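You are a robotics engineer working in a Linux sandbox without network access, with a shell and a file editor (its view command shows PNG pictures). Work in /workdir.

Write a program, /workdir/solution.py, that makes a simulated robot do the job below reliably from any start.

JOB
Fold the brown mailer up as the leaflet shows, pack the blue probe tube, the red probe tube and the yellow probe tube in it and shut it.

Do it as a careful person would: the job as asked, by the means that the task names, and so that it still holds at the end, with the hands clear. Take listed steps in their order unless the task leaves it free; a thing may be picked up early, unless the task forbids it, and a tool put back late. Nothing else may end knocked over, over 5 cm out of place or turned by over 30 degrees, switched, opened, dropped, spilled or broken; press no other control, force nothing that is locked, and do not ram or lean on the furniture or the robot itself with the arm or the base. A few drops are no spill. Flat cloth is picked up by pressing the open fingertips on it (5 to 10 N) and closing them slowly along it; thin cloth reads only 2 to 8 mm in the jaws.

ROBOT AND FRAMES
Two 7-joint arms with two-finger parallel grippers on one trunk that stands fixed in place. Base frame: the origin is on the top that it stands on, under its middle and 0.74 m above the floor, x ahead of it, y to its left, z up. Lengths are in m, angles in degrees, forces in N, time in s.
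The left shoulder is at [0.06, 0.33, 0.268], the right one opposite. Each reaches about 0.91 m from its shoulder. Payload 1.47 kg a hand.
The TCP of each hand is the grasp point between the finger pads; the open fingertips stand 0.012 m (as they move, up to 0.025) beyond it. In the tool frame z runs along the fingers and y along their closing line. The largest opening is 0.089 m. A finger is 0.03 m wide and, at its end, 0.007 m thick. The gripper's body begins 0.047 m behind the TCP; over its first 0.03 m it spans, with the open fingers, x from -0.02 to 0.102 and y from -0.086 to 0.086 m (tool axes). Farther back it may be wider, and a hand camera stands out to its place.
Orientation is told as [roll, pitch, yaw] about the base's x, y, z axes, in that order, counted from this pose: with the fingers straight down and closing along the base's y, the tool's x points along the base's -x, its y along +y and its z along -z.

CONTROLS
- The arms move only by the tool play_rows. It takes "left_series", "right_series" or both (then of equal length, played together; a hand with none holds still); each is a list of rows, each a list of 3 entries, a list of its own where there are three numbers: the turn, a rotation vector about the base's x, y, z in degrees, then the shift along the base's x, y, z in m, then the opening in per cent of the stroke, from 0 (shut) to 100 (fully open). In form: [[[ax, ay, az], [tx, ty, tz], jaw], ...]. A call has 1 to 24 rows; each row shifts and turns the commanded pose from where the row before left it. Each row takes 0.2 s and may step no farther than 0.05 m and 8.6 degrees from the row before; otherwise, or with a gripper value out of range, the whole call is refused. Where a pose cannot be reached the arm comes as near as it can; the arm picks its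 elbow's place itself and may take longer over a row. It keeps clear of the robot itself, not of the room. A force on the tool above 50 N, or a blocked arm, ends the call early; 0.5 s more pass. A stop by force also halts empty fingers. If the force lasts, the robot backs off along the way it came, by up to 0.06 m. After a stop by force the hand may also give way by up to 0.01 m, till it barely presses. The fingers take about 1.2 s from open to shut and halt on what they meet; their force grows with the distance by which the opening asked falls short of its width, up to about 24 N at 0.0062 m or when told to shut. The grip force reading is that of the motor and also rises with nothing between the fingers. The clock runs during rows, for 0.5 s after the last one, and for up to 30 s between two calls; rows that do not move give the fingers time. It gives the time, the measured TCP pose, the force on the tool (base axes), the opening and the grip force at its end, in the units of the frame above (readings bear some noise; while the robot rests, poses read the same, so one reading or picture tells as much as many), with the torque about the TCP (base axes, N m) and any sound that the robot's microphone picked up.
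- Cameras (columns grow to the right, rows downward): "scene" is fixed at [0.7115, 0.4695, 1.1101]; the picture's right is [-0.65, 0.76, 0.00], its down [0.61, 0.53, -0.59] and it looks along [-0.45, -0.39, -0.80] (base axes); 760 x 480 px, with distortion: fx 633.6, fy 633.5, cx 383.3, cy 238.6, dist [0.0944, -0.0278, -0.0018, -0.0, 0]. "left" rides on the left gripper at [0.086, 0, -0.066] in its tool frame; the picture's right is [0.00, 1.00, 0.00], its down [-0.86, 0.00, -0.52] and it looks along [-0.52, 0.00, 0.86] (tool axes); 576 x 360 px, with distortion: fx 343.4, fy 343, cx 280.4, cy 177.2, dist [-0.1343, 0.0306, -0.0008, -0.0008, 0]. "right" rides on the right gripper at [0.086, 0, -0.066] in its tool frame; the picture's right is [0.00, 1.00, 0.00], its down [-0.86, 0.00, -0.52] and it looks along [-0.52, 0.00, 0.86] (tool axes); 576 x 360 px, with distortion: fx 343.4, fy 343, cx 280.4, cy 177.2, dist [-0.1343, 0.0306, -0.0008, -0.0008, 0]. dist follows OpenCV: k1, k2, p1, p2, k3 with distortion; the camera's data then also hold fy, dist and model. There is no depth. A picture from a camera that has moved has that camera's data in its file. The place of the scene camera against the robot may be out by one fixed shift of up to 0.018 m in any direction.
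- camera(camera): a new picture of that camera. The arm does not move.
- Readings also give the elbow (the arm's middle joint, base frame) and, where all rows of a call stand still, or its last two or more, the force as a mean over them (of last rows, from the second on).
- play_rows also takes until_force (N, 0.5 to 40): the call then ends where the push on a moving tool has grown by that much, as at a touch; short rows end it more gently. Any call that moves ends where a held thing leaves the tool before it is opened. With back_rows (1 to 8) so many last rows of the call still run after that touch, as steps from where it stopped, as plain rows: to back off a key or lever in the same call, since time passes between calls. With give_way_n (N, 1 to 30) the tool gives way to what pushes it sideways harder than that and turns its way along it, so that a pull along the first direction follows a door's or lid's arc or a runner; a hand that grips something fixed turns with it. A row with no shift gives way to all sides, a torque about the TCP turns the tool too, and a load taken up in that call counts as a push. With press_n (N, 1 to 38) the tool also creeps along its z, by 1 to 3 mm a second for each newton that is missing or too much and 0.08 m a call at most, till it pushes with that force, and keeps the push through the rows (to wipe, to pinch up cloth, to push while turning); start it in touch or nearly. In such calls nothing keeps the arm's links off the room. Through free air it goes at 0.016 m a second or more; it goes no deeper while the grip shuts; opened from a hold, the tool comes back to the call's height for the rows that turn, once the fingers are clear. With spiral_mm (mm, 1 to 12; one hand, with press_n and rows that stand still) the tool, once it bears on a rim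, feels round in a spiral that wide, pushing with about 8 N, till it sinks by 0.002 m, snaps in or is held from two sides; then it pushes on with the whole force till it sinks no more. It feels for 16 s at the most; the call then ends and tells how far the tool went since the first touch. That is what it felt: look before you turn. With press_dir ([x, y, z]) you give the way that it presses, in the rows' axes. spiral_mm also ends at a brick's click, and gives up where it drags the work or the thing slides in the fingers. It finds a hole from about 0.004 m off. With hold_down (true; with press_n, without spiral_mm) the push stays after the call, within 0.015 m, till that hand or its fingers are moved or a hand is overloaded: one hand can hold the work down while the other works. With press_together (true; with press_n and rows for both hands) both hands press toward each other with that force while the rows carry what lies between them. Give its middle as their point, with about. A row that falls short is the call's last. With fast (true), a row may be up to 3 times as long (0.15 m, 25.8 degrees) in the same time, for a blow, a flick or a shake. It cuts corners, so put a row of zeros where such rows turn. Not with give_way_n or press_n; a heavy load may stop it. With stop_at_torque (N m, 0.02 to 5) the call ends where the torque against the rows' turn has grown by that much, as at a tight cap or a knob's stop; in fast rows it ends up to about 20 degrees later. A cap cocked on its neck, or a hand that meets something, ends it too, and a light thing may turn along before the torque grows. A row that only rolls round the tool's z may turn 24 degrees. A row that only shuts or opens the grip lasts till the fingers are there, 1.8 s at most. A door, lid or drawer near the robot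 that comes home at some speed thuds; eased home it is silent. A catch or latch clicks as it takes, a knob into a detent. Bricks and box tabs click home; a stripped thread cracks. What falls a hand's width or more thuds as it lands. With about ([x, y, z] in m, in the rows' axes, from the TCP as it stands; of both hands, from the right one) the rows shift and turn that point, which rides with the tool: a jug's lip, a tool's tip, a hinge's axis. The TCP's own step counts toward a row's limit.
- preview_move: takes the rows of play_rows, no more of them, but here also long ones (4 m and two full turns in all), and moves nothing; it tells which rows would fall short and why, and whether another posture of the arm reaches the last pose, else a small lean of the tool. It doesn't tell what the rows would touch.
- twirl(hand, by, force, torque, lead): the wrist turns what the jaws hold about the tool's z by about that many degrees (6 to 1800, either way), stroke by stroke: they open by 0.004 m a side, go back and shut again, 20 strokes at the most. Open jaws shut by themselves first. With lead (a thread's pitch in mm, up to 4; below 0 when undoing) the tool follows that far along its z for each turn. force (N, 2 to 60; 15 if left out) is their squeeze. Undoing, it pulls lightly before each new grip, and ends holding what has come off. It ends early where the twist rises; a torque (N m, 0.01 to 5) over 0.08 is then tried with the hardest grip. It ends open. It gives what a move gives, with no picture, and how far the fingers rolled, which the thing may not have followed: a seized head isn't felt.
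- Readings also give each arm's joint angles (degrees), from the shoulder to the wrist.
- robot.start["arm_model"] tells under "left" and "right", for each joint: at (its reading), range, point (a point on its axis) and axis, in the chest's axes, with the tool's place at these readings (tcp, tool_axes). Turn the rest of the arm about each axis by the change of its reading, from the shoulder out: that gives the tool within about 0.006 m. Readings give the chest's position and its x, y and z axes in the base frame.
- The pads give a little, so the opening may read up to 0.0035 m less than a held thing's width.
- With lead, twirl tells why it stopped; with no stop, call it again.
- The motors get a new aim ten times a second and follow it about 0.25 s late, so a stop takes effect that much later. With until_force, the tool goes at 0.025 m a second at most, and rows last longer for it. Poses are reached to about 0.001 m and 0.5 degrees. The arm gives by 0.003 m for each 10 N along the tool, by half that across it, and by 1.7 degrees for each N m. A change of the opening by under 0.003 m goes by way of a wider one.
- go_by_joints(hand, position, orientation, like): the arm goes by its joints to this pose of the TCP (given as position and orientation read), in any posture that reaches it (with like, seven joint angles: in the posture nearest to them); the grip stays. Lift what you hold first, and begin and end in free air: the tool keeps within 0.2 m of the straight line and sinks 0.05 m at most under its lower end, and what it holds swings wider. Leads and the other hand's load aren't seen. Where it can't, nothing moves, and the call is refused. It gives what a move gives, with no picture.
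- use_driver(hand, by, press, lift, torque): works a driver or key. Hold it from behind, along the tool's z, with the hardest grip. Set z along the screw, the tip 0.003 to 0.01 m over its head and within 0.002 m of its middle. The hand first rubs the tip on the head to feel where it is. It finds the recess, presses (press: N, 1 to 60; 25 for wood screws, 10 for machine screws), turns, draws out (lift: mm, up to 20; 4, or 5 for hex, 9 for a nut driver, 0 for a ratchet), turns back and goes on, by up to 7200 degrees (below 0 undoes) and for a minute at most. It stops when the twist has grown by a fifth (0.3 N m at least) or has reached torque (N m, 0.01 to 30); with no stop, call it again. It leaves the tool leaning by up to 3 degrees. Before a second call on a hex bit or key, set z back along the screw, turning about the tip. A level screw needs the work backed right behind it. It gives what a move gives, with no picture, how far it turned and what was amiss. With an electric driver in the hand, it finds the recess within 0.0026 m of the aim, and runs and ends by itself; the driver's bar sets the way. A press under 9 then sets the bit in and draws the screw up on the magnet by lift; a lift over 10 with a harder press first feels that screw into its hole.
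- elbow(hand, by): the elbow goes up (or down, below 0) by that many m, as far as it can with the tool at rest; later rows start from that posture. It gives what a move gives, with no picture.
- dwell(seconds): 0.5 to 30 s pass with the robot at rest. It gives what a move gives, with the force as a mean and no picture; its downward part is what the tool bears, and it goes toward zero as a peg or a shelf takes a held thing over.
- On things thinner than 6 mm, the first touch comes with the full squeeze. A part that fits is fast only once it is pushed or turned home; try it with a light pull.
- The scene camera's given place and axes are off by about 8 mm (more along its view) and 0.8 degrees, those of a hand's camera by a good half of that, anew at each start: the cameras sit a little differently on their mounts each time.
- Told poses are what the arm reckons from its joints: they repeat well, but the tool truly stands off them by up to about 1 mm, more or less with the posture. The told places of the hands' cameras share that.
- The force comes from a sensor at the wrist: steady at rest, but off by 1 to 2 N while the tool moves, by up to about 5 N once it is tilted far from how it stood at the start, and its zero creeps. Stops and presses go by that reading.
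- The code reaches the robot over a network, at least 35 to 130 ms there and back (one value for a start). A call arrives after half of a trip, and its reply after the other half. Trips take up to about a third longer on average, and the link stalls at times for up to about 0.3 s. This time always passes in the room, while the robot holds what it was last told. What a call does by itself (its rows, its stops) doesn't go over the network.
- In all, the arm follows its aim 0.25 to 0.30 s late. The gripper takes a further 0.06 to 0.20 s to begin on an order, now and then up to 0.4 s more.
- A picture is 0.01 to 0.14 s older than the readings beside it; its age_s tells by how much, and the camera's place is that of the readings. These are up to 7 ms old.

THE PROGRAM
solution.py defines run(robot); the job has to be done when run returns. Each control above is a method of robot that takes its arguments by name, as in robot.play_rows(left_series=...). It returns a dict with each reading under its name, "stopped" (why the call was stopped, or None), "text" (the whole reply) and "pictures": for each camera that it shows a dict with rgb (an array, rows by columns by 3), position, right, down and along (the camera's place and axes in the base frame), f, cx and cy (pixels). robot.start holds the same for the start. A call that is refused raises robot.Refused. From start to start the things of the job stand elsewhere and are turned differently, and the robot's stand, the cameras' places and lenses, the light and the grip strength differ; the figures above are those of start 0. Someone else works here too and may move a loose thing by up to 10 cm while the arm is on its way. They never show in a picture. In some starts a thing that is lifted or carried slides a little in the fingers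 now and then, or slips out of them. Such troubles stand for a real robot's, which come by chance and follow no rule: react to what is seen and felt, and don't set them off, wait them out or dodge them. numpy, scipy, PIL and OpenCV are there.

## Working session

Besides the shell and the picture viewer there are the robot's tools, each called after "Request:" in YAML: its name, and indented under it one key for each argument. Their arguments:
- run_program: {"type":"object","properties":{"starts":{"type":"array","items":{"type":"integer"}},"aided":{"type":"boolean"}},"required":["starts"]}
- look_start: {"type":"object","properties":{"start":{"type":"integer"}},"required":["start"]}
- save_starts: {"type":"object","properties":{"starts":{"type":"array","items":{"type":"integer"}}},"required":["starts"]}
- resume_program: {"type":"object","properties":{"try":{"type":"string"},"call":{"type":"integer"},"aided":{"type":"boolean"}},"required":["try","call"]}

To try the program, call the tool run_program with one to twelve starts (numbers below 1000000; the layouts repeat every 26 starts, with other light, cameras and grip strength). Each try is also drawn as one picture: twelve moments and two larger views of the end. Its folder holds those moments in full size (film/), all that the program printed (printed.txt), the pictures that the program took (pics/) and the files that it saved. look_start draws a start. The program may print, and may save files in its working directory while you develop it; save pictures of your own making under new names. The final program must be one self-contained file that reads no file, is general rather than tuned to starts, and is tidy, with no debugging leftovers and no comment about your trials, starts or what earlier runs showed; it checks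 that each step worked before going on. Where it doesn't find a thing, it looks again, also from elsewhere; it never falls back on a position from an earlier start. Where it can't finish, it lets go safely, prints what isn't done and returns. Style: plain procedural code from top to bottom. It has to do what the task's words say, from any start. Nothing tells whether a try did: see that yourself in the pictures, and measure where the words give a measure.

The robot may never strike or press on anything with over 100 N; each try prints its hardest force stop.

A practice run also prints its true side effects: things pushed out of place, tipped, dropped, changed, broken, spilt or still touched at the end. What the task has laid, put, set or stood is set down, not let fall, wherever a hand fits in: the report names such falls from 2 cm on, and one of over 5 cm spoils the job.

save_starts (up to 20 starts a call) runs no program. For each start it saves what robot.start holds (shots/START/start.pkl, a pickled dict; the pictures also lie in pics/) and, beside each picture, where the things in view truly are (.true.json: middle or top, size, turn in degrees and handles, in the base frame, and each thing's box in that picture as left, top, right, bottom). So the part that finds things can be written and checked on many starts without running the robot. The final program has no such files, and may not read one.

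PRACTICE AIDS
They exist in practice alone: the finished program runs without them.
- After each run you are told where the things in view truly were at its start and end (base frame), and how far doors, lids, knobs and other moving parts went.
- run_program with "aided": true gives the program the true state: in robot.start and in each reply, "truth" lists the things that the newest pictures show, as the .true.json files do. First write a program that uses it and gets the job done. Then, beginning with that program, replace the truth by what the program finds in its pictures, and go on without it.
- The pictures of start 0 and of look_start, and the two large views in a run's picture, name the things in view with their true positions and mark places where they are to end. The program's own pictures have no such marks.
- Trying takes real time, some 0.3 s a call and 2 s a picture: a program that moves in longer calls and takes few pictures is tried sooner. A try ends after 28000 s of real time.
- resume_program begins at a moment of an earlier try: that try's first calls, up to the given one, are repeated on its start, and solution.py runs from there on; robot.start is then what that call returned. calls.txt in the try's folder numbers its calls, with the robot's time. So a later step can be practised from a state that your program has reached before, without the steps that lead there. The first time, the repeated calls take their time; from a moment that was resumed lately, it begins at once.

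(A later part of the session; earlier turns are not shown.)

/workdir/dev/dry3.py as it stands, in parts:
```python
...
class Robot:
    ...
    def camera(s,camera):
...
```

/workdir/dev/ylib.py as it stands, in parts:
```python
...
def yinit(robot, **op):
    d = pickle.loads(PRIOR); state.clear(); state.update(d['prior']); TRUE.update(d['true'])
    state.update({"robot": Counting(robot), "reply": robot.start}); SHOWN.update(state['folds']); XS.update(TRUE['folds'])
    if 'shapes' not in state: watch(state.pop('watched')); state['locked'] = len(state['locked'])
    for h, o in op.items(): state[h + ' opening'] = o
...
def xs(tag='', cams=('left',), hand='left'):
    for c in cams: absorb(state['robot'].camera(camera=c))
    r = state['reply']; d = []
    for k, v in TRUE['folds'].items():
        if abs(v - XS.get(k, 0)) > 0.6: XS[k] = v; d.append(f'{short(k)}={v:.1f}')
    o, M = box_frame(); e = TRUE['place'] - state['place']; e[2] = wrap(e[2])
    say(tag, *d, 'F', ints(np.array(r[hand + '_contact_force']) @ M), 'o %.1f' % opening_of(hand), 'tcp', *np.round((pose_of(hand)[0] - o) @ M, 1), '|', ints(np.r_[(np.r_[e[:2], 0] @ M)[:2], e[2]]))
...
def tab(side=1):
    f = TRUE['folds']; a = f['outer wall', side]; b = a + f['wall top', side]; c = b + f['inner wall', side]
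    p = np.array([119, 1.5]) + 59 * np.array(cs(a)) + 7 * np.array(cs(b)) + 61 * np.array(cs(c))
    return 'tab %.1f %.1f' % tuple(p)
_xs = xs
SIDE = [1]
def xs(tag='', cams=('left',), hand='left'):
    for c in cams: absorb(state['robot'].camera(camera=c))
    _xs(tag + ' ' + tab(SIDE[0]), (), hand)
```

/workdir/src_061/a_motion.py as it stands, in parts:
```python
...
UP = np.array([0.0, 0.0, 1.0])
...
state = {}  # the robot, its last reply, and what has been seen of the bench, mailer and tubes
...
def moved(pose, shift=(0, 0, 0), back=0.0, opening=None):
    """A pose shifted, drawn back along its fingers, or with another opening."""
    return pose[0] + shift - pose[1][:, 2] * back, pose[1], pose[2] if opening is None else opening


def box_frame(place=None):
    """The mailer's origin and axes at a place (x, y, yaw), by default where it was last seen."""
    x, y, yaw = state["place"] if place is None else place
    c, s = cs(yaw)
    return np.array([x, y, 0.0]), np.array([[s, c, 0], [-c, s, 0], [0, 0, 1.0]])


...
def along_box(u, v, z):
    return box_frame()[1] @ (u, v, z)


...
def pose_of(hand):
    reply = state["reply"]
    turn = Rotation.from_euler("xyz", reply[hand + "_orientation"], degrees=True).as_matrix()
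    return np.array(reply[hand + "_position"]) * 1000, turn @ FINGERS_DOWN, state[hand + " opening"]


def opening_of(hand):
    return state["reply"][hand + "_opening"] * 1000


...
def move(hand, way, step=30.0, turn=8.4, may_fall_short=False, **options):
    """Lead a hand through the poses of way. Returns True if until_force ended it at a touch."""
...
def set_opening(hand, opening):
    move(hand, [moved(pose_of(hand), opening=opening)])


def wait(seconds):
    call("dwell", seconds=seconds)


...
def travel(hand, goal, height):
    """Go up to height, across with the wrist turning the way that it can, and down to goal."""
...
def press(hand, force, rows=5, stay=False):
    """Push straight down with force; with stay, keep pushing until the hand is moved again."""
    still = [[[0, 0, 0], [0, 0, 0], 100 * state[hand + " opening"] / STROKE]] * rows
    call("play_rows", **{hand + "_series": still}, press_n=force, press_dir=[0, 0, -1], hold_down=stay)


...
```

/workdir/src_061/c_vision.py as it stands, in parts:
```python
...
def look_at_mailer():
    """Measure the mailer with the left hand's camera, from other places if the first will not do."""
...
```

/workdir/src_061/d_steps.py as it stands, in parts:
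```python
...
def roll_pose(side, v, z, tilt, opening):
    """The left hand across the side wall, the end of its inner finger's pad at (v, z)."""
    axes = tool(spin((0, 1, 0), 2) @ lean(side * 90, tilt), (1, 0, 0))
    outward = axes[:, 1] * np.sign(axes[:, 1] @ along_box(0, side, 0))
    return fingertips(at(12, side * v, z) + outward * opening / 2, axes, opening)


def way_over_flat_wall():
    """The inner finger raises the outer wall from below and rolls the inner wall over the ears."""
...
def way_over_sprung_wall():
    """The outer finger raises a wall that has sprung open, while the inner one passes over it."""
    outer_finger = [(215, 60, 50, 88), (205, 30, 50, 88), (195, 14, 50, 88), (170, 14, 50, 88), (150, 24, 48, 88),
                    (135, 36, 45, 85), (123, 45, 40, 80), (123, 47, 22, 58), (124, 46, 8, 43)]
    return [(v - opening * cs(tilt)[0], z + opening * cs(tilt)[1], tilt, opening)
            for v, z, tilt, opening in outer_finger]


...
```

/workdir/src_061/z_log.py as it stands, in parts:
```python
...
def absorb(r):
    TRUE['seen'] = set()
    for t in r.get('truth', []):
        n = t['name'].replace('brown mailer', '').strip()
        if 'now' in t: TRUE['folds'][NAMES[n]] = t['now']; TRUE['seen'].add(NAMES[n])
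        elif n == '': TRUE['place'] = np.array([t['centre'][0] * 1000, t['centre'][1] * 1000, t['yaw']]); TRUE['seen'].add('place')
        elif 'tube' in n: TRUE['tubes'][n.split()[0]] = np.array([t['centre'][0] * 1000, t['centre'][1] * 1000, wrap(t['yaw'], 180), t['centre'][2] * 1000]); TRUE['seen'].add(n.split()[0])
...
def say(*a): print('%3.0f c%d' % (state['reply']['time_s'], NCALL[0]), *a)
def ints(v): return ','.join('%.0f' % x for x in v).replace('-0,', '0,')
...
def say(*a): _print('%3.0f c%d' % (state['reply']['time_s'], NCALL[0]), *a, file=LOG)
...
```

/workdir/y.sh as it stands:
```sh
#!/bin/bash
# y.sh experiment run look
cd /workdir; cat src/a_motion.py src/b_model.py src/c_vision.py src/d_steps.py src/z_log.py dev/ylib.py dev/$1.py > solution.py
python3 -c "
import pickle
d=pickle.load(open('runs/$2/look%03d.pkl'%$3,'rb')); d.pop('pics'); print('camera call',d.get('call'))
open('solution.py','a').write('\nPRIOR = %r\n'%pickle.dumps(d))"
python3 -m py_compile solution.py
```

Request:
resume_program:
  try: "062_start119"
  call: 96
  aided: true

```text
start 119: the program ran to its end; ended at 281 s after 81 calls; force stops 0; side effects: mailer is still touched; picture: runs/064_start119/film.png
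truly, at the start (base frame, m): brown mailer middle [0.219, 0.167, 0.002], turned 57.0 degrees; blue probe tube middle [0.234, -0.066, 0.009], turned -147.0 degrees; brown mailer inside top [0.216, 0.169, 0.003], turned 57.0 degrees; red probe tube middle [0.175, -0.166, 0.009], turned -179.0 degrees; yellow probe tube middle [0.206, -0.229, 0.009], turned -174.0 degrees; brown mailer right front ear middle [0.358, 0.239, 0.002], turned to -0.0 degrees (shut 90.0, open 0.0); brown mailer front wall middle [0.284, 0.124, 0.002], turned to 0.0 degrees (shut 90.0, open 0.0); brown mailer right outer wall middle [0.3, 0.291, 0.002], turned to -0.0 degrees (shut 90.0, open 0.0); brown mailer right wall top middle [0.318, 0.319, 0.002], turned to -0.0 degrees (shut 90.0, open 0.0); brown mailer right inner wall middle [0.336, 0.346, 0.002], turned to 0.0 degrees (shut 90.0, open 0.0); brown mailer right back ear middle [0.229, 0.324, 0.002], turned to 0.0 degrees (shut 90.0, open 0.0); brown mailer back wall middle [0.153, 0.21, 0.002], turned to -0.0 degrees (shut 90.0, open 0.0); brown mailer left front ear middle [0.208, 0.01, 0.002], turned to -0.0 degrees (shut 90.0, open 0.0); brown mailer left outer wall middle [0.137, 0.042, 0.002], turned to -0.0 degrees (shut 90.0, open 0.0); brown mailer right lid wing middle [0.16, 0.36, 0.002], turned to 0.0 degrees (shut 90.0, open 0.0); brown mailer lid middle [0.089, 0.252, 0.002], turned to -0.0 degrees (shut 90.0, open 0.0)
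truly, at the end (base frame, m): brown mailer middle [0.257, 0.158, 0.002], turned 1.0 degrees; blue probe tube middle [0.243, -0.074, 0.009], turned -146.0 degrees; brown mailer inside top [0.257, 0.162, 0.003], turned 1.0 degrees; red probe tube middle [0.175, -0.166, 0.009], turned -179.0 degrees; yellow probe tube middle [0.206, -0.229, 0.009], turned -174.0 degrees; brown mailer front wall middle [0.258, 0.104, 0.03], turned to 80.4 degrees (shut 90.0, open 0.0); brown mailer back wall middle [0.256, 0.211, 0.031], turned to 81.3 degrees (shut 90.0, open 0.0); brown mailer left front ear middle [0.121, 0.102, 0.029], turned to -0.6 degrees (shut 90.0, open 0.0); brown mailer left outer wall middle [0.108, 0.155, 0.002], turned to 0.2 degrees (shut 90.0, open 0.0); brown mailer left back ear middle [0.119, 0.209, 0.029], turned to -0.4 degrees (shut 90.0, open 0.0); brown mailer lid middle [0.256, 0.222, 0.107], turned to 1.1 degrees (shut 90.0, open 0.0); brown mailer left wall top middle [0.075, 0.155, 0.002], turned to 0.0 degrees (shut 90.0, open 0.0); brown mailer left lid wing middle [0.126, 0.22, 0.107], turned to 0.1 degrees (shut 90.0, open 0.0); brown mailer right lid wing middle [0.385, 0.223, 0.107], turned to 3.5 degrees (shut 90.0, open 0.0); brown mailer left inner wall middle [0.043, 0.154, 0.002], turned to 0.0 degrees (shut 90.0, open 0.0); brown mailer right front ear middle [0.377, 0.127, 0.033], turned to 81.4 degrees (shut 90.0, open 0.0)
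truly, parts that move: brown mailer right front ear turns from 90 (shut) to 0 (open) degrees: -0 at the start, -0 to 90.8 on the way, 81.4 at the end; brown mailer front wall turns from 90 (shut) to 0 (open) degrees: 0 at the start, 0 to 81.5 on the way, 80.4 at the end; brown mailer right outer wall turns from 90 (shut) to 0 (open) degrees: -0 at the start, -0.1 to 90.4 on the way, 47.2 at the end; brown mailer right wall top turns from 90 (shut) to 0 (open) degrees: -0 at the start, -0 to 82.5 on the way, 44.4 at the end; brown mailer right inner wall turns from 90 (shut) to 0 (open) degrees: 0 at the start, 0 to 110.7 on the way, 64.9 at the end; brown mailer right back ear turns from 90 (shut) to 0 (open) degrees: 0 at the start, 0 to 90.1 on the way, 90.1 at the end; brown mailer back wall turns from 90 (shut) to 0 (open) degrees: -0 at the start, -0 to 82.5 on the way, 81.3 at the end; brown mailer left front ear turns from 90 (shut) to 0 (open) degrees: -0 at the start, -0.6 to -0 on the way, -0.6 at the end
```

```bash
cd /workdir; d=$(ls -d runs/* | sort -V | tail -1); cat $d/log.txt | cut -c1-200
```

```text
211 c2 L1 257,159,1 be+=90
215 c5 travel tab 246.0 2.4 F 1,0,0 o 45.1 tcp 12.9 260.9 118.9 | 1,-2,1
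218 c8 roll_side tab 246.0 2.6 F 0,0,1 o 45.1 tcp 12.8 267.1 -32.1 | 1,-2,1
224 c11 roll_side tab 102.9 126.6 be+=90.1 ow+=90.4 wt+=7.4 iw+=6.2 F 1,1,0 o 44.8 tcp 12.2 147.4 107.4 | 1,-2,1
228 c14 roll_side tab 102.9 2.2 back=81.8 fe+=89.4 ow+=89.3 wt+=74.8 iw+=96.4 F 1,-1,4 o 15.2 tcp 13.3 112.2 51.6 | 0,-2,1
230 c17 roll_side tab 112.5 1.9 ow+=89.9 wt+=70.1 iw+=110.0 F 2,-4,5 o 9.6 tcp 13.0 114.9 51.4 | 0,-2,1
230 c17 thick 9.6
232 c20 set_openi tab 112.5 1.9 F 0,1,-0 o 9.6 tcp 12.8 114.8 51.2 | 0,-2,1
234 c23 roll_side tab 112.5 1.8 wt+=70.8 iw+=109.3 F 0,-5,4 o 9.6 tcp 12.7 115.1 38.2 | 0,-1,1
236 c26 set_openi tab 111.2 1.9 F 0,0,0 o 27.2 tcp 12.7 115.1 38.1 | 0,-1,1
237 c29 lift tab 111.2 1.9 F 0,0,-0 o 27.2 tcp 12.5 116.1 114.2 | 0,-1,1
239 c32 lock_side tab 111.2 1.9 F 0,0,0 o 0.0 tcp 11.9 113.2 96.4 | 0,-1,1
241 c35 lock_side tab 61.6 32.9 wt+=56.1 iw+=65.6 F 0,0,3 o 0.0 tcp 12.4 114.2 91.4 | 0,-1,1
243 c38 lock_side tab 58.1 48.0 fe+=88.0 ow+=84.8 wt+=82.5 iw+=25.8 F -7,-5,30 o 0.0 tcp 13.7 117.7 88.3 | 1,-1,-0
245 c41 lock_side tab 104.5 87.6 ow+=50.9 wt+=44.4 iw+=51.6 F 0,0,0 o 0.0 tcp 10.4 178.8 144.7 | 1,-1,-0
248 c43 L2 258,159,1 ow+=52 wt+=43 iw+=60
254 c46 travel tab 104.5 87.6 F 0,0,0 o 88.3 tcp 13.1 196.0 151.3 | 1,-2,-0
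256 c49 roll_side tab 103.9 86.8 iw+=52.5 F 0,0,0 o 88.3 tcp 12.1 150.8 56.1 | 1,-2,-0
261 c52 roll_side tab 109.5 2.1 fe+=89.4 ow+=89.7 wt+=69.5 iw+=107.7 F 0,-2,-1 o 12.0 tcp 12.9 114.1 49.1 | 1,-2,-0
263 c55 roll_side tab 112.4 2.0 iw+=110.6 F 0,-3,-0 o 9.1 tcp 13.4 114.9 49.9 | 1,-2,-0
263 c55 thick 9.1
264 c58 set_openi tab 112.6 2.0 F 1,-3,0 o 9.6 tcp 13.2 115.0 50.3 | 1,-2,-0
266 c61 roll_side tab 112.4 1.9 wt+=70.4 iw+=109.6 F 0,-7,6 o 9.1 tcp 14.4 115.3 41.7 | 1,-1,-0
269 c64 set_openi tab 111.1 2.0 wt+=69.4 F 0,0,0 o 26.9 tcp 14.5 115.4 41.6 | 1,-1,-0
270 c67 lift tab 97.9 74.8 fe+=87.3 ow+=51.1 wt+=44.4 iw+=64.9 F 0,0,0 o 26.9 tcp 13.6 116.1 112.3 | 1,-1,-0
272 c70 lock_side tab 97.1 72.4 wt+=45.4 iw+=66.3 F 0,0,0 o 0.0 tcp 11.6 112.9 96.8 | 1,-1,-0
274 c73 lock_side tab 97.1 65.9 ow+=49.2 wt+=47.8 iw+=70.9 F 0,0,0 o 0.0 tcp 11.9 113.1 91.0 | 1,-1,-0
276 c76 lock_side tab 101.5 66.3 front=81.5 fe+=77.1 ow+=45.3 wt+=45.4 iw+=74.2 F -5,-1,29 o 0.0 tcp 14.2 119.0 88.5 | 1,-1,-0
278 c79 lock_side tab 103.0 76.1 front=80.4 fe+=81.4 ow+=47.2 wt+=44.4 iw+=64.9 F 0,0,-0 o 0.0 tcp 9.9 177.4 144.0 | 1,-1,-0
281 c81 L3 259,159,1 fe+=90/81 ow+=48
```

```bash
cd /workdir; cat >> dev/ylib.py <<'E'
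def roll_only(side, sprung=False):
    way = way_over_sprung_wall() if sprung else way_over_flat_wall()
    way += [(86, 48, 4, 40), (90, 36, 2, 33), (95, 27, 0, 26), (100, 23, 0, 21), (104, 23, 0, 16), (108, 25, 0, 12)]
    way = [roll_pose(side, *step) for step in way]
    travel("left", moved(way[0], UP * 50), 0)
    move("left", way[:4])
    move("left", way[4:], step=10)
    move("left", [moved(roll_pose(side, 110.5, 27, 0, 10), opening=0)])
def gf(): return 'g%.1f' % state['reply']['left_gripper_force']
E
cat > dev/y3.py <<'E'
def run(robot):
    yinit(robot); side = 1; look_at_mailer(); C = ('scene', 'left')
    roll_only(side); xs('shut ' + gf(), C)
    for ease in (1.8, 2.6, 3.4, 4.2, 5.0):
        t = opening_of('left')
        set_opening("left", t - ease); g = gf()
        hit = move("left", [moved(pose_of("left"), UP * -14)], step=2, until_force=32)
        xs(f'ease {ease} {g} {gf()} hit {hit}', C)
        if state['clicks']: break
        set_opening('left', 14); xs('open', C)
        move("left", [roll_pose(side, 108.5, 27, 0, 14)])
        move("left", [moved(roll_pose(side, 110.5, 27, 0, 10), opening=0)]); xs('shut', C)
E
./y.sh y3 062_start119 17
```

```text
camera call 96
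```

Request:
resume_program:
  try: "062_start119"
  call: 96
  aided: true

```text
start 119: the program ran to its end; ended at 273 s after 64 calls; force stops 0; side effects: mailer is still touched; mailer right side is still touched; mailer right inner is still touched; picture: runs/065_start119/film.png
truly, at the start (base frame, m): brown mailer middle [0.219, 0.167, 0.002], turned 57.0 degrees; blue probe tube middle [0.234, -0.066, 0.009], turned -147.0 degrees; brown mailer inside top [0.216, 0.169, 0.003], turned 57.0 degrees; red probe tube middle [0.175, -0.166, 0.009], turned -179.0 degrees; yellow probe tube middle [0.206, -0.229, 0.009], turned -174.0 degrees; brown mailer right front ear middle [0.358, 0.239, 0.002], turned to -0.0 degrees (shut 90.0, open 0.0); brown mailer front wall middle [0.284, 0.124, 0.002], turned to 0.0 degrees (shut 90.0, open 0.0); brown mailer right outer wall middle [0.3, 0.291, 0.002], turned to -0.0 degrees (shut 90.0, open 0.0); brown mailer right wall top middle [0.318, 0.319, 0.002], turned to -0.0 degrees (shut 90.0, open 0.0); brown mailer right inner wall middle [0.336, 0.346, 0.002], turned to 0.0 degrees (shut 90.0, open 0.0); brown mailer right back ear middle [0.229, 0.324, 0.002], turned to 0.0 degrees (shut 90.0, open 0.0); brown mailer back wall middle [0.153, 0.21, 0.002], turned to -0.0 degrees (shut 90.0, open 0.0); brown mailer left front ear middle [0.208, 0.01, 0.002], turned to -0.0 degrees (shut 90.0, open 0.0); brown mailer left outer wall middle [0.137, 0.042, 0.002], turned to -0.0 degrees (shut 90.0, open 0.0); brown mailer right lid wing middle [0.16, 0.36, 0.002], turned to 0.0 degrees (shut 90.0, open 0.0); brown mailer lid middle [0.089, 0.252, 0.002], turned to -0.0 degrees (shut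 90.0, open 0.0)
truly, at the end (base frame, m): brown mailer middle [0.257, 0.158, 0.003], turned 1.0 degrees; blue probe tube middle [0.243, -0.074, 0.009], turned -146.0 degrees; brown mailer inside top [0.257, 0.162, 0.004], turned 1.0 degrees; red probe tube middle [0.175, -0.166, 0.009], turned -179.0 degrees; yellow probe tube middle [0.206, -0.229, 0.009], turned -174.0 degrees; brown mailer right inner wall middle [0.369, 0.161, 0.037], turned to 113.1 degrees (shut 90.0, open 0.0); brown mailer right wall top middle [0.372, 0.161, 0.064], turned to 66.8 degrees (shut 90.0, open 0.0); brown mailer right outer wall middle [0.376, 0.161, 0.034], turned to 90.0 degrees (shut 90.0, open 0.0); brown mailer right front ear middle [0.373, 0.128, 0.035], turned to 89.5 degrees (shut 90.0, open 0.0); brown mailer front wall middle [0.258, 0.104, 0.032], turned to 80.2 degrees (shut 90.0, open 0.0); brown mailer back wall middle [0.255, 0.211, 0.032], turned to 81.6 degrees (shut 90.0, open 0.0); brown mailer left front ear middle [0.121, 0.101, 0.029], turned to -0.6 degrees (shut 90.0, open 0.0); brown mailer left outer wall middle [0.108, 0.155, 0.002], turned to 0.7 degrees (shut 90.0, open 0.0); brown mailer lid middle [0.254, 0.222, 0.108], turned to 1.1 degrees (shut 90.0, open 0.0); brown mailer left wall top middle [0.075, 0.154, 0.002], turned to 0.0 degrees (shut 90.0, open 0.0); brown mailer left inner wall middle [0.043, 0.154, 0.002], turned to 0.0 degrees (shut 90.0, open 0.0)
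truly, parts that move: brown mailer right front ear turns from 90 (shut) to 0 (open) degrees: -0 at the start, -0 to 90.8 on the way, 89.5 at the end; brown mailer front wall turns from 90 (shut) to 0 (open) degrees: 0 at the start, 0 to 80.6 on the way, 80.2 at the end; brown mailer right outer wall turns from 90 (shut) to 0 (open) degrees: -0 at the start, -0.1 to 90.3 on the way, 90 at the end; brown mailer right wall top turns from 90 (shut) to 0 (open) degrees: -0 at the start, -0 to 75.2 on the way, 66.8 at the end; brown mailer right inner wall turns from 90 (shut) to 0 (open) degrees: 0 at the start, 0 to 113.9 on the way, 113.1 at the end; brown mailer right back ear turns from 90 (shut) to 0 (open) degrees: 0 at the start, 0 to 89.5 on the way, 89.5 at the end; brown mailer back wall turns from 90 (shut) to 0 (open) degrees: -0 at the start, -0 to 82.5 on the way, 81.6 at the end; brown mailer left front ear turns from 90 (shut) to 0 (open) degrees: -0 at the start, -0.6 to -0 on the way, -0.6 at the end
```

```bash
cd /workdir; d=$(ls -d runs/* | sort -V | tail -1); cat $d/log.txt | grep -v thick | cut -c1-200
```

```text
211 c2 L1 257,159,1 be+=90
229 c9 shut g13.3 tab 112.5 2.0 back=81.8 fe+=89.5 be+=89.5 ow+=90.0 wt+=68.7 iw+=111.3 F 2,-4,2 o 9.6 tcp 12.6 115.1 51.3 | 0,-1,1
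233 c13 ease 1.8 g5.0 g5.3 hit False tab 112.5 1.8 wt+=71.1 iw+=109.0 F 0,-4,6 o 9.1 tcp 12.7 115.5 39.1 | 0,-1,1
235 c16 open tab 111.3 1.9 F 0,0,-0 o 14.1 tcp 12.7 115.4 39.1 | 0,-1,1
237 c20 shut tab 112.5 2.0 wt+=69.1 iw+=110.9 F 0,-3,-0 o 9.1 tcp 12.4 115.7 50.7 | 0,-1,1
240 c24 ease 2.6 g7.2 g7.7 hit False tab 112.5 1.9 wt+=70.3 iw+=109.8 F 1,-6,8 o 9.1 tcp 13.7 116.4 40.9 | 0,0,1
243 c27 open tab 111.2 1.9 iw+=108.6 F 0,0,-0 o 14.1 tcp 13.6 116.3 40.8 | 0,0,1
245 c31 shut tab 112.5 2.0 wt+=68.8 iw+=111.2 F -1,2,0 o 9.1 tcp 12.5 116.0 50.1 | 0,0,1
250 c35 ease 3.4 g8.5 g11.0 hit False tab 112.6 2.0 wt+=69.5 iw+=110.6 F -1,-6,12 o 9.1 tcp 13.9 116.4 45.0 | 0,0,-0
252 c38 open tab 109.6 2.2 wt+=68.7 iw+=108.6 F 0,-1,0 o 14.1 tcp 13.8 116.9 42.8 | 0,0,-0
255 c42 shut tab 112.5 2.3 wt+=66.2 iw+=113.7 F -1,1,-0 o 9.1 tcp 12.5 116.1 51.1 | 1,0,-0
259 c46 ease 4.2 g10.8 g10.3 hit False tab 112.5 2.0 wt+=69.1 iw+=110.9 F -1,-3,12 o 9.1 tcp 14.0 116.2 45.0 | 1,0,-0
262 c49 open tab 109.7 2.1 iw+=108.8 F 0,-1,0 o 14.1 tcp 14.2 116.6 44.3 | 1,0,-0
264 c53 shut tab 112.5 2.3 wt+=66.7 iw+=113.2 F -2,3,-6 o 9.1 tcp 12.1 115.8 50.1 | 1,0,-0
268 c57 ease 5.0 g12.8 g12.9 hit False tab 112.5 2.1 wt+=67.8 iw+=112.2 F -2,-6,14 o 9.6 tcp 13.7 116.1 43.3 | 1,0,-0
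270 c60 open tab 109.0 2.3 iw+=108.9 F 0,-1,0 o 13.6 tcp 13.9 116.0 43.5 | 1,0,-0
272 c64 shut tab 112.5 2.3 wt+=66.8 iw+=113.1 F -2,3,-6 o 9.6 tcp 11.9 115.8 50.3 | 1,0,-0
```

```bash
cd /workdir; cat > dev/y3.py <<'E'
def run(robot):
    yinit(robot); side = 1; look_at_mailer(); C = ('scene', 'left')
    roll_only(side); xs('shut ' + gf(), C); t = opening_of('left')
    for ease, top, bottom, step in ((0.3, 27, 12, 2), (1.0, 27, 12, 2), (0.3, 46, 20, 2), (1.0, 46, 20, 2), (1.8, 46, 20, 2), (1.0, 46, 20, 0.8)):
        set_opening('left', 13)
        move("left", [roll_pose(side, 108.5, top, 0, 13)])
        move("left", [moved(roll_pose(side, 110.5, top, 0, 10), opening=t - ease)]); xs('  grip ' + gf(), C)
        hit = move("left", [moved(pose_of("left"), UP * (bottom - top))], step=step, until_force=32)
        xs(f'ease {ease} top {top} {gf()} hit {hit}', C)
        if state['clicks']: break
E
./y.sh y3 062_start119 17
```

```text
camera call 96
```

Request:
resume_program:
  try: "062_start119"
  call: 96
  aided: true

```text
start 119: the program ran to its end; ended at 280 s after 61 calls; force stops 0; side effects: mailer is still touched; mailer right side is still touched; mailer right inner is still touched; picture: runs/066_start119/film.png
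truly, at the start (base frame, m): brown mailer middle [0.219, 0.167, 0.002], turned 57.0 degrees; blue probe tube middle [0.234, -0.066, 0.009], turned -147.0 degrees; brown mailer inside top [0.216, 0.169, 0.003], turned 57.0 degrees; red probe tube middle [0.175, -0.166, 0.009], turned -179.0 degrees; yellow probe tube middle [0.206, -0.229, 0.009], turned -174.0 degrees; brown mailer right front ear middle [0.358, 0.239, 0.002], turned to -0.0 degrees (shut 90.0, open 0.0); brown mailer front wall middle [0.284, 0.124, 0.002], turned to 0.0 degrees (shut 90.0, open 0.0); brown mailer right outer wall middle [0.3, 0.291, 0.002], turned to -0.0 degrees (shut 90.0, open 0.0); brown mailer right wall top middle [0.318, 0.319, 0.002], turned to -0.0 degrees (shut 90.0, open 0.0); brown mailer right inner wall middle [0.336, 0.346, 0.002], turned to 0.0 degrees (shut 90.0, open 0.0); brown mailer right back ear middle [0.229, 0.324, 0.002], turned to 0.0 degrees (shut 90.0, open 0.0); brown mailer back wall middle [0.153, 0.21, 0.002], turned to -0.0 degrees (shut 90.0, open 0.0); brown mailer left front ear middle [0.208, 0.01, 0.002], turned to -0.0 degrees (shut 90.0, open 0.0); brown mailer left outer wall middle [0.137, 0.042, 0.002], turned to -0.0 degrees (shut 90.0, open 0.0); brown mailer right lid wing middle [0.16, 0.36, 0.002], turned to 0.0 degrees (shut 90.0, open 0.0); brown mailer lid middle [0.089, 0.252, 0.002], turned to -0.0 degrees (shut 90.0, open 0.0)
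truly, at the end (base frame, m): brown mailer middle [0.257, 0.159, 0.001], turned 1.0 degrees; blue probe tube middle [0.243, -0.074, 0.009], turned -146.0 degrees; brown mailer inside top [0.257, 0.163, 0.003], turned 1.0 degrees; red probe tube middle [0.175, -0.166, 0.009], turned -179.0 degrees; yellow probe tube middle [0.206, -0.229, 0.009], turned -174.0 degrees; brown mailer right inner wall middle [0.37, 0.162, 0.034], turned to 113.1 degrees (shut 90.0, open 0.0); brown mailer right outer wall middle [0.377, 0.162, 0.031], turned to 90.0 degrees (shut 90.0, open 0.0); brown mailer right wall top middle [0.373, 0.162, 0.062], turned to 66.8 degrees (shut 90.0, open 0.0); brown mailer right front ear middle [0.374, 0.129, 0.033], turned to 89.5 degrees (shut 90.0, open 0.0); brown mailer front wall middle [0.259, 0.105, 0.03], turned to 80.2 degrees (shut 90.0, open 0.0); brown mailer back wall middle [0.256, 0.212, 0.031], turned to 81.6 degrees (shut 90.0, open 0.0); brown mailer left front ear middle [0.122, 0.101, 0.029], turned to -0.6 degrees (shut 90.0, open 0.0); brown mailer left outer wall middle [0.108, 0.155, 0.002], turned to 0.2 degrees (shut 90.0, open 0.0); brown mailer lid middle [0.256, 0.222, 0.107], turned to 1.1 degrees (shut 90.0, open 0.0); brown mailer left wall top middle [0.076, 0.154, 0.002], turned to 0.0 degrees (shut 90.0, open 0.0); brown mailer left inner wall middle [0.044, 0.153, 0.002], turned to 0.0 degrees (shut 90.0, open 0.0)
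truly, parts that move: brown mailer right front ear turns from 90 (shut) to 0 (open) degrees: -0 at the start, -0 to 90.8 on the way, 89.5 at the end; brown mailer front wall turns from 90 (shut) to 0 (open) degrees: 0 at the start, 0 to 80.5 on the way, 80.2 at the end; brown mailer right outer wall turns from 90 (shut) to 0 (open) degrees: -0 at the start, -0.1 to 90.4 on the way, 90 at the end; brown mailer right wall top turns from 90 (shut) to 0 (open) degrees: -0 at the start, -0 to 71.6 on the way, 66.8 at the end; brown mailer right inner wall turns from 90 (shut) to 0 (open) degrees: 0 at the start, 0 to 119.6 on the way, 113.1 at the end; brown mailer right back ear turns from 90 (shut) to 0 (open) degrees: 0 at the start, 0 to 90 on the way, 89.4 at the end; brown mailer back wall turns from 90 (shut) to 0 (open) degrees: -0 at the start, -0 to 82.5 on the way, 81.6 at the end; brown mailer left front ear turns from 90 (shut) to 0 (open) degrees: -0 at the start, -0.6 to -0 on the way, -0.6 at the end
```

```bash
cd /workdir; d=$(ls -d runs/* | sort -V | tail -1); cat $d/log.txt | grep -v thick | cut -c1-200
```

```text
211 c2 L1 257,159,1 be+=90
229 c9 shut g20.8 tab 112.5 1.9 back=81.8 fe+=89.5 be+=89.4 ow+=89.9 wt+=69.9 iw+=110.2 F 2,-3,-1 o 9.1 tcp 12.2 114.7 50.1 | 0,-2,1
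233 c14   grip g19.9 tab 104.5 2.8 wt+=68.1 iw+=104.3 F -2,-1,0 o 9.1 tcp 12.8 114.9 51.3 | 0,-2,1
236 c18 ease 0.3 top 27 g2.0 hit False tab 112.5 1.8 wt+=70.6 iw+=109.5 F 0,-2,2 o 9.1 tcp 13.7 115.0 38.2 | 0,-1,1
240 c23   grip g3.4 tab 112.5 1.8 F 1,-3,1 o 9.6 tcp 12.9 115.2 52.0 | 0,-1,1
242 c26 ease 1.0 top 27 g3.7 hit False tab 112.5 1.8 F 0,-4,4 o 9.6 tcp 12.7 115.4 38.1 | 0,-1,1
247 c31   grip g2.8 tab 111.4 1.9 F 0,0,0 o 9.6 tcp 12.9 115.2 70.3 | 0,-1,1
251 c35 ease 0.3 top 46 g1.5 hit False tab 112.3 1.9 F 0,-1,1 o 9.6 tcp 13.1 115.3 45.8 | 0,-1,1
255 c40   grip g8.0 tab 112.5 2.8 wt+=61.7 iw+=118.0 F 0,-5,-0 o 9.1 tcp 12.7 115.2 70.5 | 0,-1,1
259 c44 ease 1.0 top 46 g3.1 hit False tab 112.4 2.1 wt+=67.8 iw+=112.1 F 0,0,3 o 9.1 tcp 13.1 115.9 47.0 | 0,0,1
263 c49   grip g8.1 tab 111.9 3.0 wt+=59.4 iw+=119.6 F 1,-3,0 o 9.1 tcp 13.3 115.9 70.7 | 0,0,1
266 c52 ease 1.8 top 46 g8.3 hit False tab 112.5 2.5 wt+=64.3 iw+=115.5 F 1,-7,9 o 9.1 tcp 13.9 116.6 49.9 | 0,0,1
270 c57   grip g4.6 tab 110.1 3.3 wt+=57.6 iw+=119.6 F -1,0,-4 o 9.6 tcp 13.0 116.3 70.8 | 0,0,1
279 c61 ease 1.0 top 46 g4.4 hit False tab 112.5 2.3 wt+=66.8 iw+=113.1 F 0,0,5 o 9.1 tcp 13.7 116.7 45.1 | 0,0,-0
```

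```bash
cd /workdir; sed -i "s/return 'tab %.1f %.1f' % tuple(p)/return 'tab %.2f %.2f [%.1f %.1f %.1f]' % (*p, a, b - a, c - b)/" dev/ylib.py; cat >> dev/ylib.py <<'E'
def xt(tag=''):
    for c in ('scene', 'left'): absorb(state['robot'].camera(camera=c))
    o, M = box_frame()
    say(tag, tab(SIDE[0]), gf(), 'F', ints(np.array(state['reply']['left_contact_force']) @ M), 'o %.1f' % opening_of('left'), 'tcp', *np.round((pose_of('left')[0] - o) @ M, 1)[1:])
E
cat > dev/y3.py <<'E'
def run(robot):
    yinit(robot); side = 1; look_at_mailer()
    roll_only(side); xt('shut'); t = opening_of('left'); p = pose_of('left'); V = along_box(0, 1, 0)
    move('left', [moved(p, -V * 1.5)]); xt('in 1.5')
    set_opening('left', t + 0.7); xt('t+0.7')
    move("left", [moved(pose_of("left"), UP * -8)], step=2); xt('slide')
    move("left", [moved(pose_of("left"), -V * 2)], step=2); xt('in 2')
    move("left", [moved(pose_of("left"), UP * -8)], step=2); xt('slide')
    set_opening('left', t + 4); xt('t+4')
    move("left", [moved(pose_of("left"), -V * 2)], step=2); xt('in 2')
    move("left", [moved(pose_of("left"), -V * 2)], step=2); xt('in 2')
    wait(3); xt('wait')
E
./y.sh y3 062_start119 17
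```

```text
camera call 96
```

Request:
resume_program:
  try: "062_start119"
  call: 96
  aided: true

```text
start 119: the program ran to its end; ended at 244 s after 36 calls; force stops 0; side effects: mailer is still touched; mailer right side is still touched; picture: runs/067_start119/film.png
truly, at the start (base frame, m): brown mailer middle [0.219, 0.167, 0.002], turned 57.0 degrees; blue probe tube middle [0.234, -0.066, 0.009], turned -147.0 degrees; brown mailer inside top [0.216, 0.169, 0.003], turned 57.0 degrees; red probe tube middle [0.175, -0.166, 0.009], turned -179.0 degrees; yellow probe tube middle [0.206, -0.229, 0.009], turned -174.0 degrees; brown mailer right front ear middle [0.358, 0.239, 0.002], turned to -0.0 degrees (shut 90.0, open 0.0); brown mailer front wall middle [0.284, 0.124, 0.002], turned to 0.0 degrees (shut 90.0, open 0.0); brown mailer right outer wall middle [0.3, 0.291, 0.002], turned to -0.0 degrees (shut 90.0, open 0.0); brown mailer right wall top middle [0.318, 0.319, 0.002], turned to -0.0 degrees (shut 90.0, open 0.0); brown mailer right inner wall middle [0.336, 0.346, 0.002], turned to 0.0 degrees (shut 90.0, open 0.0); brown mailer right back ear middle [0.229, 0.324, 0.002], turned to 0.0 degrees (shut 90.0, open 0.0); brown mailer back wall middle [0.153, 0.21, 0.002], turned to -0.0 degrees (shut 90.0, open 0.0); brown mailer left front ear middle [0.208, 0.01, 0.002], turned to -0.0 degrees (shut 90.0, open 0.0); brown mailer left outer wall middle [0.137, 0.042, 0.002], turned to -0.0 degrees (shut 90.0, open 0.0); brown mailer right lid wing middle [0.16, 0.36, 0.002], turned to 0.0 degrees (shut 90.0, open 0.0); brown mailer lid middle [0.089, 0.252, 0.002], turned to -0.0 degrees (shut 90.0, open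 0.0)
truly, at the end (base frame, m): brown mailer middle [0.255, 0.159, 0.002], turned 2.0 degrees; blue probe tube middle [0.243, -0.074, 0.009], turned -146.0 degrees; brown mailer inside top [0.255, 0.163, 0.003], turned 2.0 degrees; red probe tube middle [0.175, -0.166, 0.009], turned -179.0 degrees; yellow probe tube middle [0.206, -0.229, 0.009], turned -174.0 degrees; brown mailer right inner wall middle [0.367, 0.163, 0.034], turned to 108.8 degrees (shut 90.0, open 0.0); brown mailer right outer wall middle [0.374, 0.163, 0.031], turned to 90.2 degrees (shut 90.0, open 0.0); brown mailer right front ear middle [0.372, 0.13, 0.033], turned to 90.0 degrees (shut 90.0, open 0.0); brown mailer right wall top middle [0.371, 0.163, 0.062], turned to 70.1 degrees (shut 90.0, open 0.0); brown mailer front wall middle [0.257, 0.105, 0.03], turned to 80.4 degrees (shut 90.0, open 0.0); brown mailer back wall middle [0.254, 0.212, 0.031], turned to 81.8 degrees (shut 90.0, open 0.0); brown mailer left front ear middle [0.12, 0.101, 0.029], turned to -0.6 degrees (shut 90.0, open 0.0); brown mailer left outer wall middle [0.106, 0.154, 0.002], turned to 0.1 degrees (shut 90.0, open 0.0); brown mailer lid middle [0.253, 0.222, 0.107], turned to 1.1 degrees (shut 90.0, open 0.0); brown mailer left wall top middle [0.073, 0.153, 0.002], turned to 0.0 degrees (shut 90.0, open 0.0); brown mailer left inner wall middle [0.042, 0.152, 0.002], turned to 0.0 degrees (shut 90.0, open 0.0)
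truly, parts that move: brown mailer right front ear turns from 90 (shut) to 0 (open) degrees: -0 at the start, -0 to 90.8 on the way, 90 at the end; brown mailer front wall turns from 90 (shut) to 0 (open) degrees: 0 at the start, 0 to 80.6 on the way, 80.4 at the end; brown mailer right outer wall turns from 90 (shut) to 0 (open) degrees: -0 at the start, -0.1 to 90.2 on the way, 90.2 at the end; brown mailer right wall top turns from 90 (shut) to 0 (open) degrees: -0 at the start, -0 to 71 on the way, 70.1 at the end; brown mailer right inner wall turns from 90 (shut) to 0 (open) degrees: 0 at the start, 0 to 110.7 on the way, 108.8 at the end; brown mailer right back ear turns from 90 (shut) to 0 (open) degrees: 0 at the start, 0 to 89.5 on the way, 89.5 at the end; brown mailer back wall turns from 90 (shut) to 0 (open) degrees: -0 at the start, -0 to 82.5 on the way, 81.8 at the end; brown mailer left front ear turns from 90 (shut) to 0 (open) degrees: -0 at the start, -0.6 to -0 on the way, -0.6 at the end
```

```bash
cd /workdir; d=$(ls -d runs/* | sort -V | tail -1); cat $d/log.txt | grep -v thick | cut -c1-200
```

```text
211 c2 L1 257,159,1 be+=90
229 c9 shut tab 112.45 1.99 [89.9 69.3 110.7] g20.8 F 1,-4,-3 o 9.1 tcp 114.9 49.9
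230 c12 in 1.5 tab 112.45 1.97 [90.0 69.3 110.7] g19.5 F 1,0,-5 o 9.1 tcp 114.7 50.2
232 c15 t+0.7 tab 110.86 2.02 [89.8 69.3 109.2] g1.1 F 1,-2,-1 o 10.4 tcp 114.5 49.8
234 c18 slide tab 111.28 2.00 [89.8 69.4 109.5] g0.7 F 0,-2,0 o 10.4 tcp 114.7 44.5
235 c21 in 2 tab 110.22 2.06 [89.8 69.2 108.7] g2.2 F 1,1,0 o 10.9 tcp 114.3 44.9
236 c24 slide tab 111.67 1.89 [89.8 70.3 109.0] g2.9 F 1,3,2 o 9.9 tcp 114.3 38.1
238 c27 t+4 tab 111.25 1.92 [89.8 70.1 108.8] g0.0 F 0,0,-0 o 13.1 tcp 113.1 36.2
239 c30 in 2 tab 111.25 1.92 [89.8 70.1 108.8] g1.6 F -1,3,-1 o 13.6 tcp 112.4 36.5
240 c33 in 2 tab 111.25 1.87 [90.2 70.1 108.8] g2.5 F 0,5,-1 o 14.4 tcp 111.9 36.9
244 c36 wait tab 111.25 1.87 [90.2 70.1 108.8] g2.3 F 0,5,-1 o 14.1 tcp 111.8 36.8
```

```bash
cd /workdir; cat > dev/y3.py <<'E'
def run(robot):
    yinit(robot); side = 1; look_at_mailer()
    roll_only(side); xt('shut'); t = opening_of('left')
    set_opening("left", t - 1.8)
    move("left", [moved(pose_of("left"), UP * -13)], step=2, until_force=28); xt('slide')
    set_opening('left', 16); xt('16')
    move('left', [roll_pose(side, 105, 25, 0, 20)] + [roll_pose(side, 105, 30, 0, w) for w in (30, 40, 50, 60, 70, 80, 88)] + [roll_pose(side, 105, 30, 0, 88)] * 3); xt('open')
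    move('left', [roll_pose(side, 108.5, 30, 0, 88)]); xt('near')
    hit = move('left', [roll_pose(side, 108.5, 4, 0, 88)], step=3, until_force=3); xt(f'down {hit}')
    for c in ('scene', 'right', 'left'): state['robot'].camera(camera=c)
    press('left', 20, rows=6); xt('press')
E
./y.sh y3 062_start119 17
```

```text
camera call 96
```

Request:
resume_program:
  try: "062_start119"
  call: 96
  aided: true

```text
start 119: the program ran to its end; ended at 243 s after 31 calls; force stops 0; side effects: mailer is still touched; mailer right roll is still touched; mailer right inner is still touched; picture: runs/068_start119/film.png
truly, at the start (base frame, m): brown mailer middle [0.219, 0.167, 0.002], turned 57.0 degrees; blue probe tube middle [0.234, -0.066, 0.009], turned -147.0 degrees; brown mailer inside top [0.216, 0.169, 0.003], turned 57.0 degrees; red probe tube middle [0.175, -0.166, 0.009], turned -179.0 degrees; yellow probe tube middle [0.206, -0.229, 0.009], turned -174.0 degrees; brown mailer right front ear middle [0.358, 0.239, 0.002], turned to -0.0 degrees (shut 90.0, open 0.0); brown mailer front wall middle [0.284, 0.124, 0.002], turned to 0.0 degrees (shut 90.0, open 0.0); brown mailer right outer wall middle [0.3, 0.291, 0.002], turned to -0.0 degrees (shut 90.0, open 0.0); brown mailer right wall top middle [0.318, 0.319, 0.002], turned to -0.0 degrees (shut 90.0, open 0.0); brown mailer right inner wall middle [0.336, 0.346, 0.002], turned to 0.0 degrees (shut 90.0, open 0.0); brown mailer right back ear middle [0.229, 0.324, 0.002], turned to 0.0 degrees (shut 90.0, open 0.0); brown mailer back wall middle [0.153, 0.21, 0.002], turned to -0.0 degrees (shut 90.0, open 0.0); brown mailer left front ear middle [0.208, 0.01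, 0.002], turned to -0.0 degrees (shut 90.0, open 0.0); brown mailer left outer wall middle [0.137, 0.042, 0.002], turned to -0.0 degrees (shut 90.0, open 0.0); brown mailer right lid wing middle [0.16, 0.36, 0.002], turned to 0.0 degrees (shut 90.0, open 0.0); brown mailer lid middle [0.089, 0.252, 0.002], turned to -0.0 degrees (shut 90.0, open 0.0)
truly, at the end (base frame, m): brown mailer middle [0.256, 0.159, 0.001], turned 2.0 degrees; blue probe tube middle [0.243, -0.074, 0.009], turned -146.0 degrees; brown mailer inside top [0.256, 0.163, 0.003], turned 2.0 degrees; red probe tube middle [0.175, -0.166, 0.009], turned -179.0 degrees; yellow probe tube middle [0.206, -0.229, 0.009], turned -174.0 degrees; brown mailer right outer wall middle [0.376, 0.162, 0.031], turned to 89.8 degrees (shut 90.0, open 0.0); brown mailer right front ear middle [0.374, 0.13, 0.032], turned to 89.4 degrees (shut 90.0, open 0.0); brown mailer right inner wall middle [0.369, 0.162, 0.034], turned to 108.7 degrees (shut 90.0, open 0.0); brown mailer right wall top middle [0.373, 0.162, 0.062], turned to 69.8 degrees (shut 90.0, open 0.0); brown mailer front wall middle [0.258, 0.105, 0.03], turned to 80.5 degrees (shut 90.0, open 0.0); brown mailer back wall middle [0.255, 0.212, 0.031], turned to 81.8 degrees (shut 90.0, open 0.0); brown mailer left front ear middle [0.121, 0.101, 0.029], turned to -0.6 degrees (shut 90.0, open 0.0); brown mailer left outer wall middle [0.108, 0.154, 0.002], turned to 0.1 degrees (shut 90.0, open 0.0); brown mailer lid middle [0.255, 0.222, 0.107], turned to 1.2 degrees (shut 90.0, open 0.0); brown mailer left wall top middle [0.075, 0.153, 0.002], turned to 0.0 degrees (shut 90.0, open 0.0); brown mailer left inner wall middle [0.043, 0.152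, 0.002], turned to 0.0 degrees (shut 90.0, open 0.0)
truly, parts that move: brown mailer right front ear turns from 90 (shut) to 0 (open) degrees: -0 at the start, -0 to 90.8 on the way, 89.4 at the end; brown mailer front wall turns from 90 (shut) to 0 (open) degrees: 0 at the start, 0 to 80.5 on the way, 80.5 at the end; brown mailer right outer wall turns from 90 (shut) to 0 (open) degrees: -0 at the start, -0.1 to 90.4 on the way, 89.8 at the end; brown mailer right wall top turns from 90 (shut) to 0 (open) degrees: -0 at the start, -0 to 73.6 on the way, 69.8 at the end; brown mailer right inner wall turns from 90 (shut) to 0 (open) degrees: 0 at the start, 0 to 110.8 on the way, 108.7 at the end; brown mailer right back ear turns from 90 (shut) to 0 (open) degrees: 0 at the start, 0 to 90 on the way, 89.5 at the end; brown mailer back wall turns from 90 (shut) to 0 (open) degrees: -0 at the start, -0 to 82.5 on the way, 81.8 at the end; brown mailer left front ear turns from 90 (shut) to 0 (open) degrees: -0 at the start, -0.6 to -0 on the way, -0.6 at the end
```

```bash
cd /workdir; d=$(ls -d runs/* | sort -V | tail -1); cat $d/log.txt | grep -v thick | cut -c1-200; python3 - <<E
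import cv2,glob
f=sorted(glob.glob('$d/pics/*scene.png'))[-1]; a=cv2.imread(f)[0:260,330:680]
g=sorted(glob.glob('$d/pics/*left.png'))[-1]; b=cv2.imread(g)
cv2.imwrite('v/a.jpg',cv2.hconcat([cv2.resize(a,(700,520),interpolation=cv2.INTER_CUBIC),cv2.resize(b,(832,520))]))
E
```

```text
211 c2 L1 257,159,1 be+=90
229 c9 shut tab 112.56 1.99 [89.9 69.3 110.8] g20.8 F 2,-3,-0 o 9.1 tcp 115.0 50.6
232 c13 slide tab 112.49 1.80 [89.9 70.9 109.2] g5.5 F 0,-5,6 o 9.1 tcp 115.4 40.2
234 c16 16 tab 111.23 1.88 [89.8 70.5 108.4] g0.0 F 0,0,-0 o 16.0 tcp 115.4 40.1
237 c19 open tab 111.23 1.88 [89.8 70.5 108.4] g0.1 F 0,0,-0 o 88.0 tcp 150.2 41.2
238 c22 near tab 111.23 1.88 [89.8 70.5 108.4] g0.0 F 0,0,-0 o 88.0 tcp 152.3 42.2
241 c25 down True tab 110.85 2.00 [89.8 69.5 109.0] g0.9 F 0,-1,1 o 88.3 tcp 152.1 21.4
243 c31 press tab 110.84 1.97 [89.8 69.8 108.7] g2.7 F -2,-8,19 o 89.6 tcp 152.2 19.1
```

View /workdir/v/a.jpg

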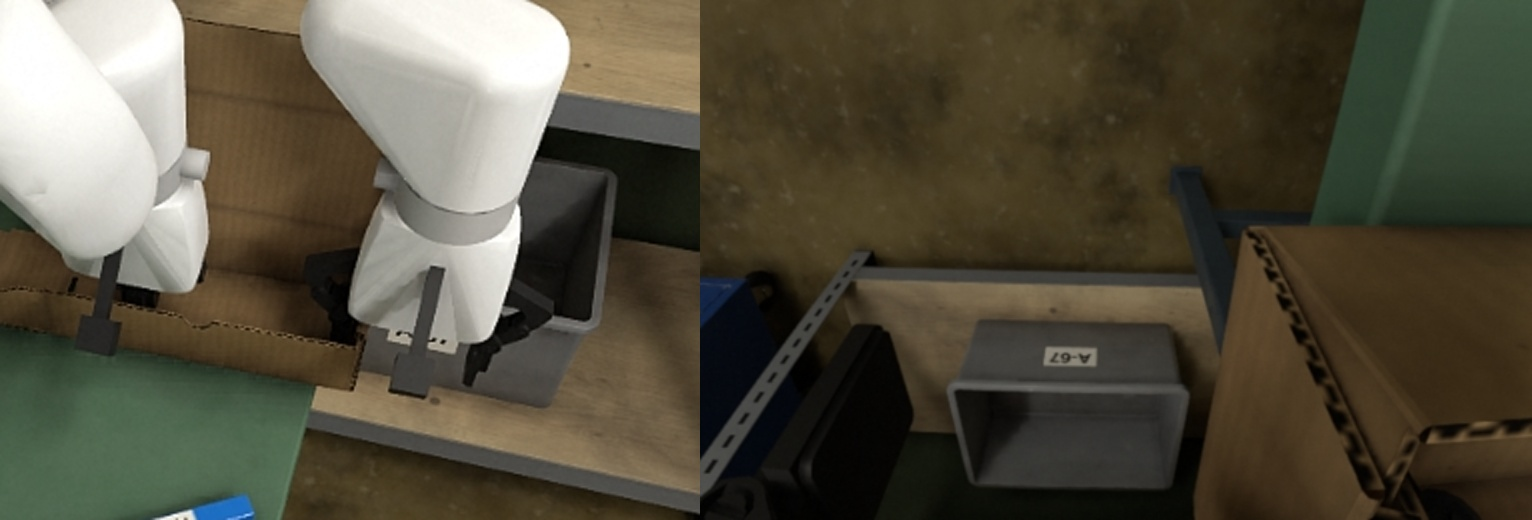

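```bash
cd /workdir; cat > dev/y3.py <<'E'
def run(robot):
    yinit(robot); side = 1; look_at_mailer()
    roll_only(side); xt('shut')
    set_opening('left', 16); xt('16')
    move('left', [roll_pose(side, 106, 25, 0, 20)] + [roll_pose(side, 106, 22, 0, w) for w in (30, 40, 50, 60, 70, 80, 88)] + [roll_pose(side, 106, 20, 0, 88)] * 3); xt('open')
    move('left', [roll_pose(side, 112, 18, 0, 88)], step=3); xt('near')
    hit = move('left', [roll_pose(side, 112, 2, 0, 88)], step=3, until_force=5); xt(f'down {hit}')
    press('left', 20, rows=6); xt('press')
    press('left', 31, rows=6); xt('press')
    move('left', [roll_pose(side, 104, 20, 0, 88)]); xt('off')
E
./y.sh y3 062_start119 17
```

```text
camera call 96
```

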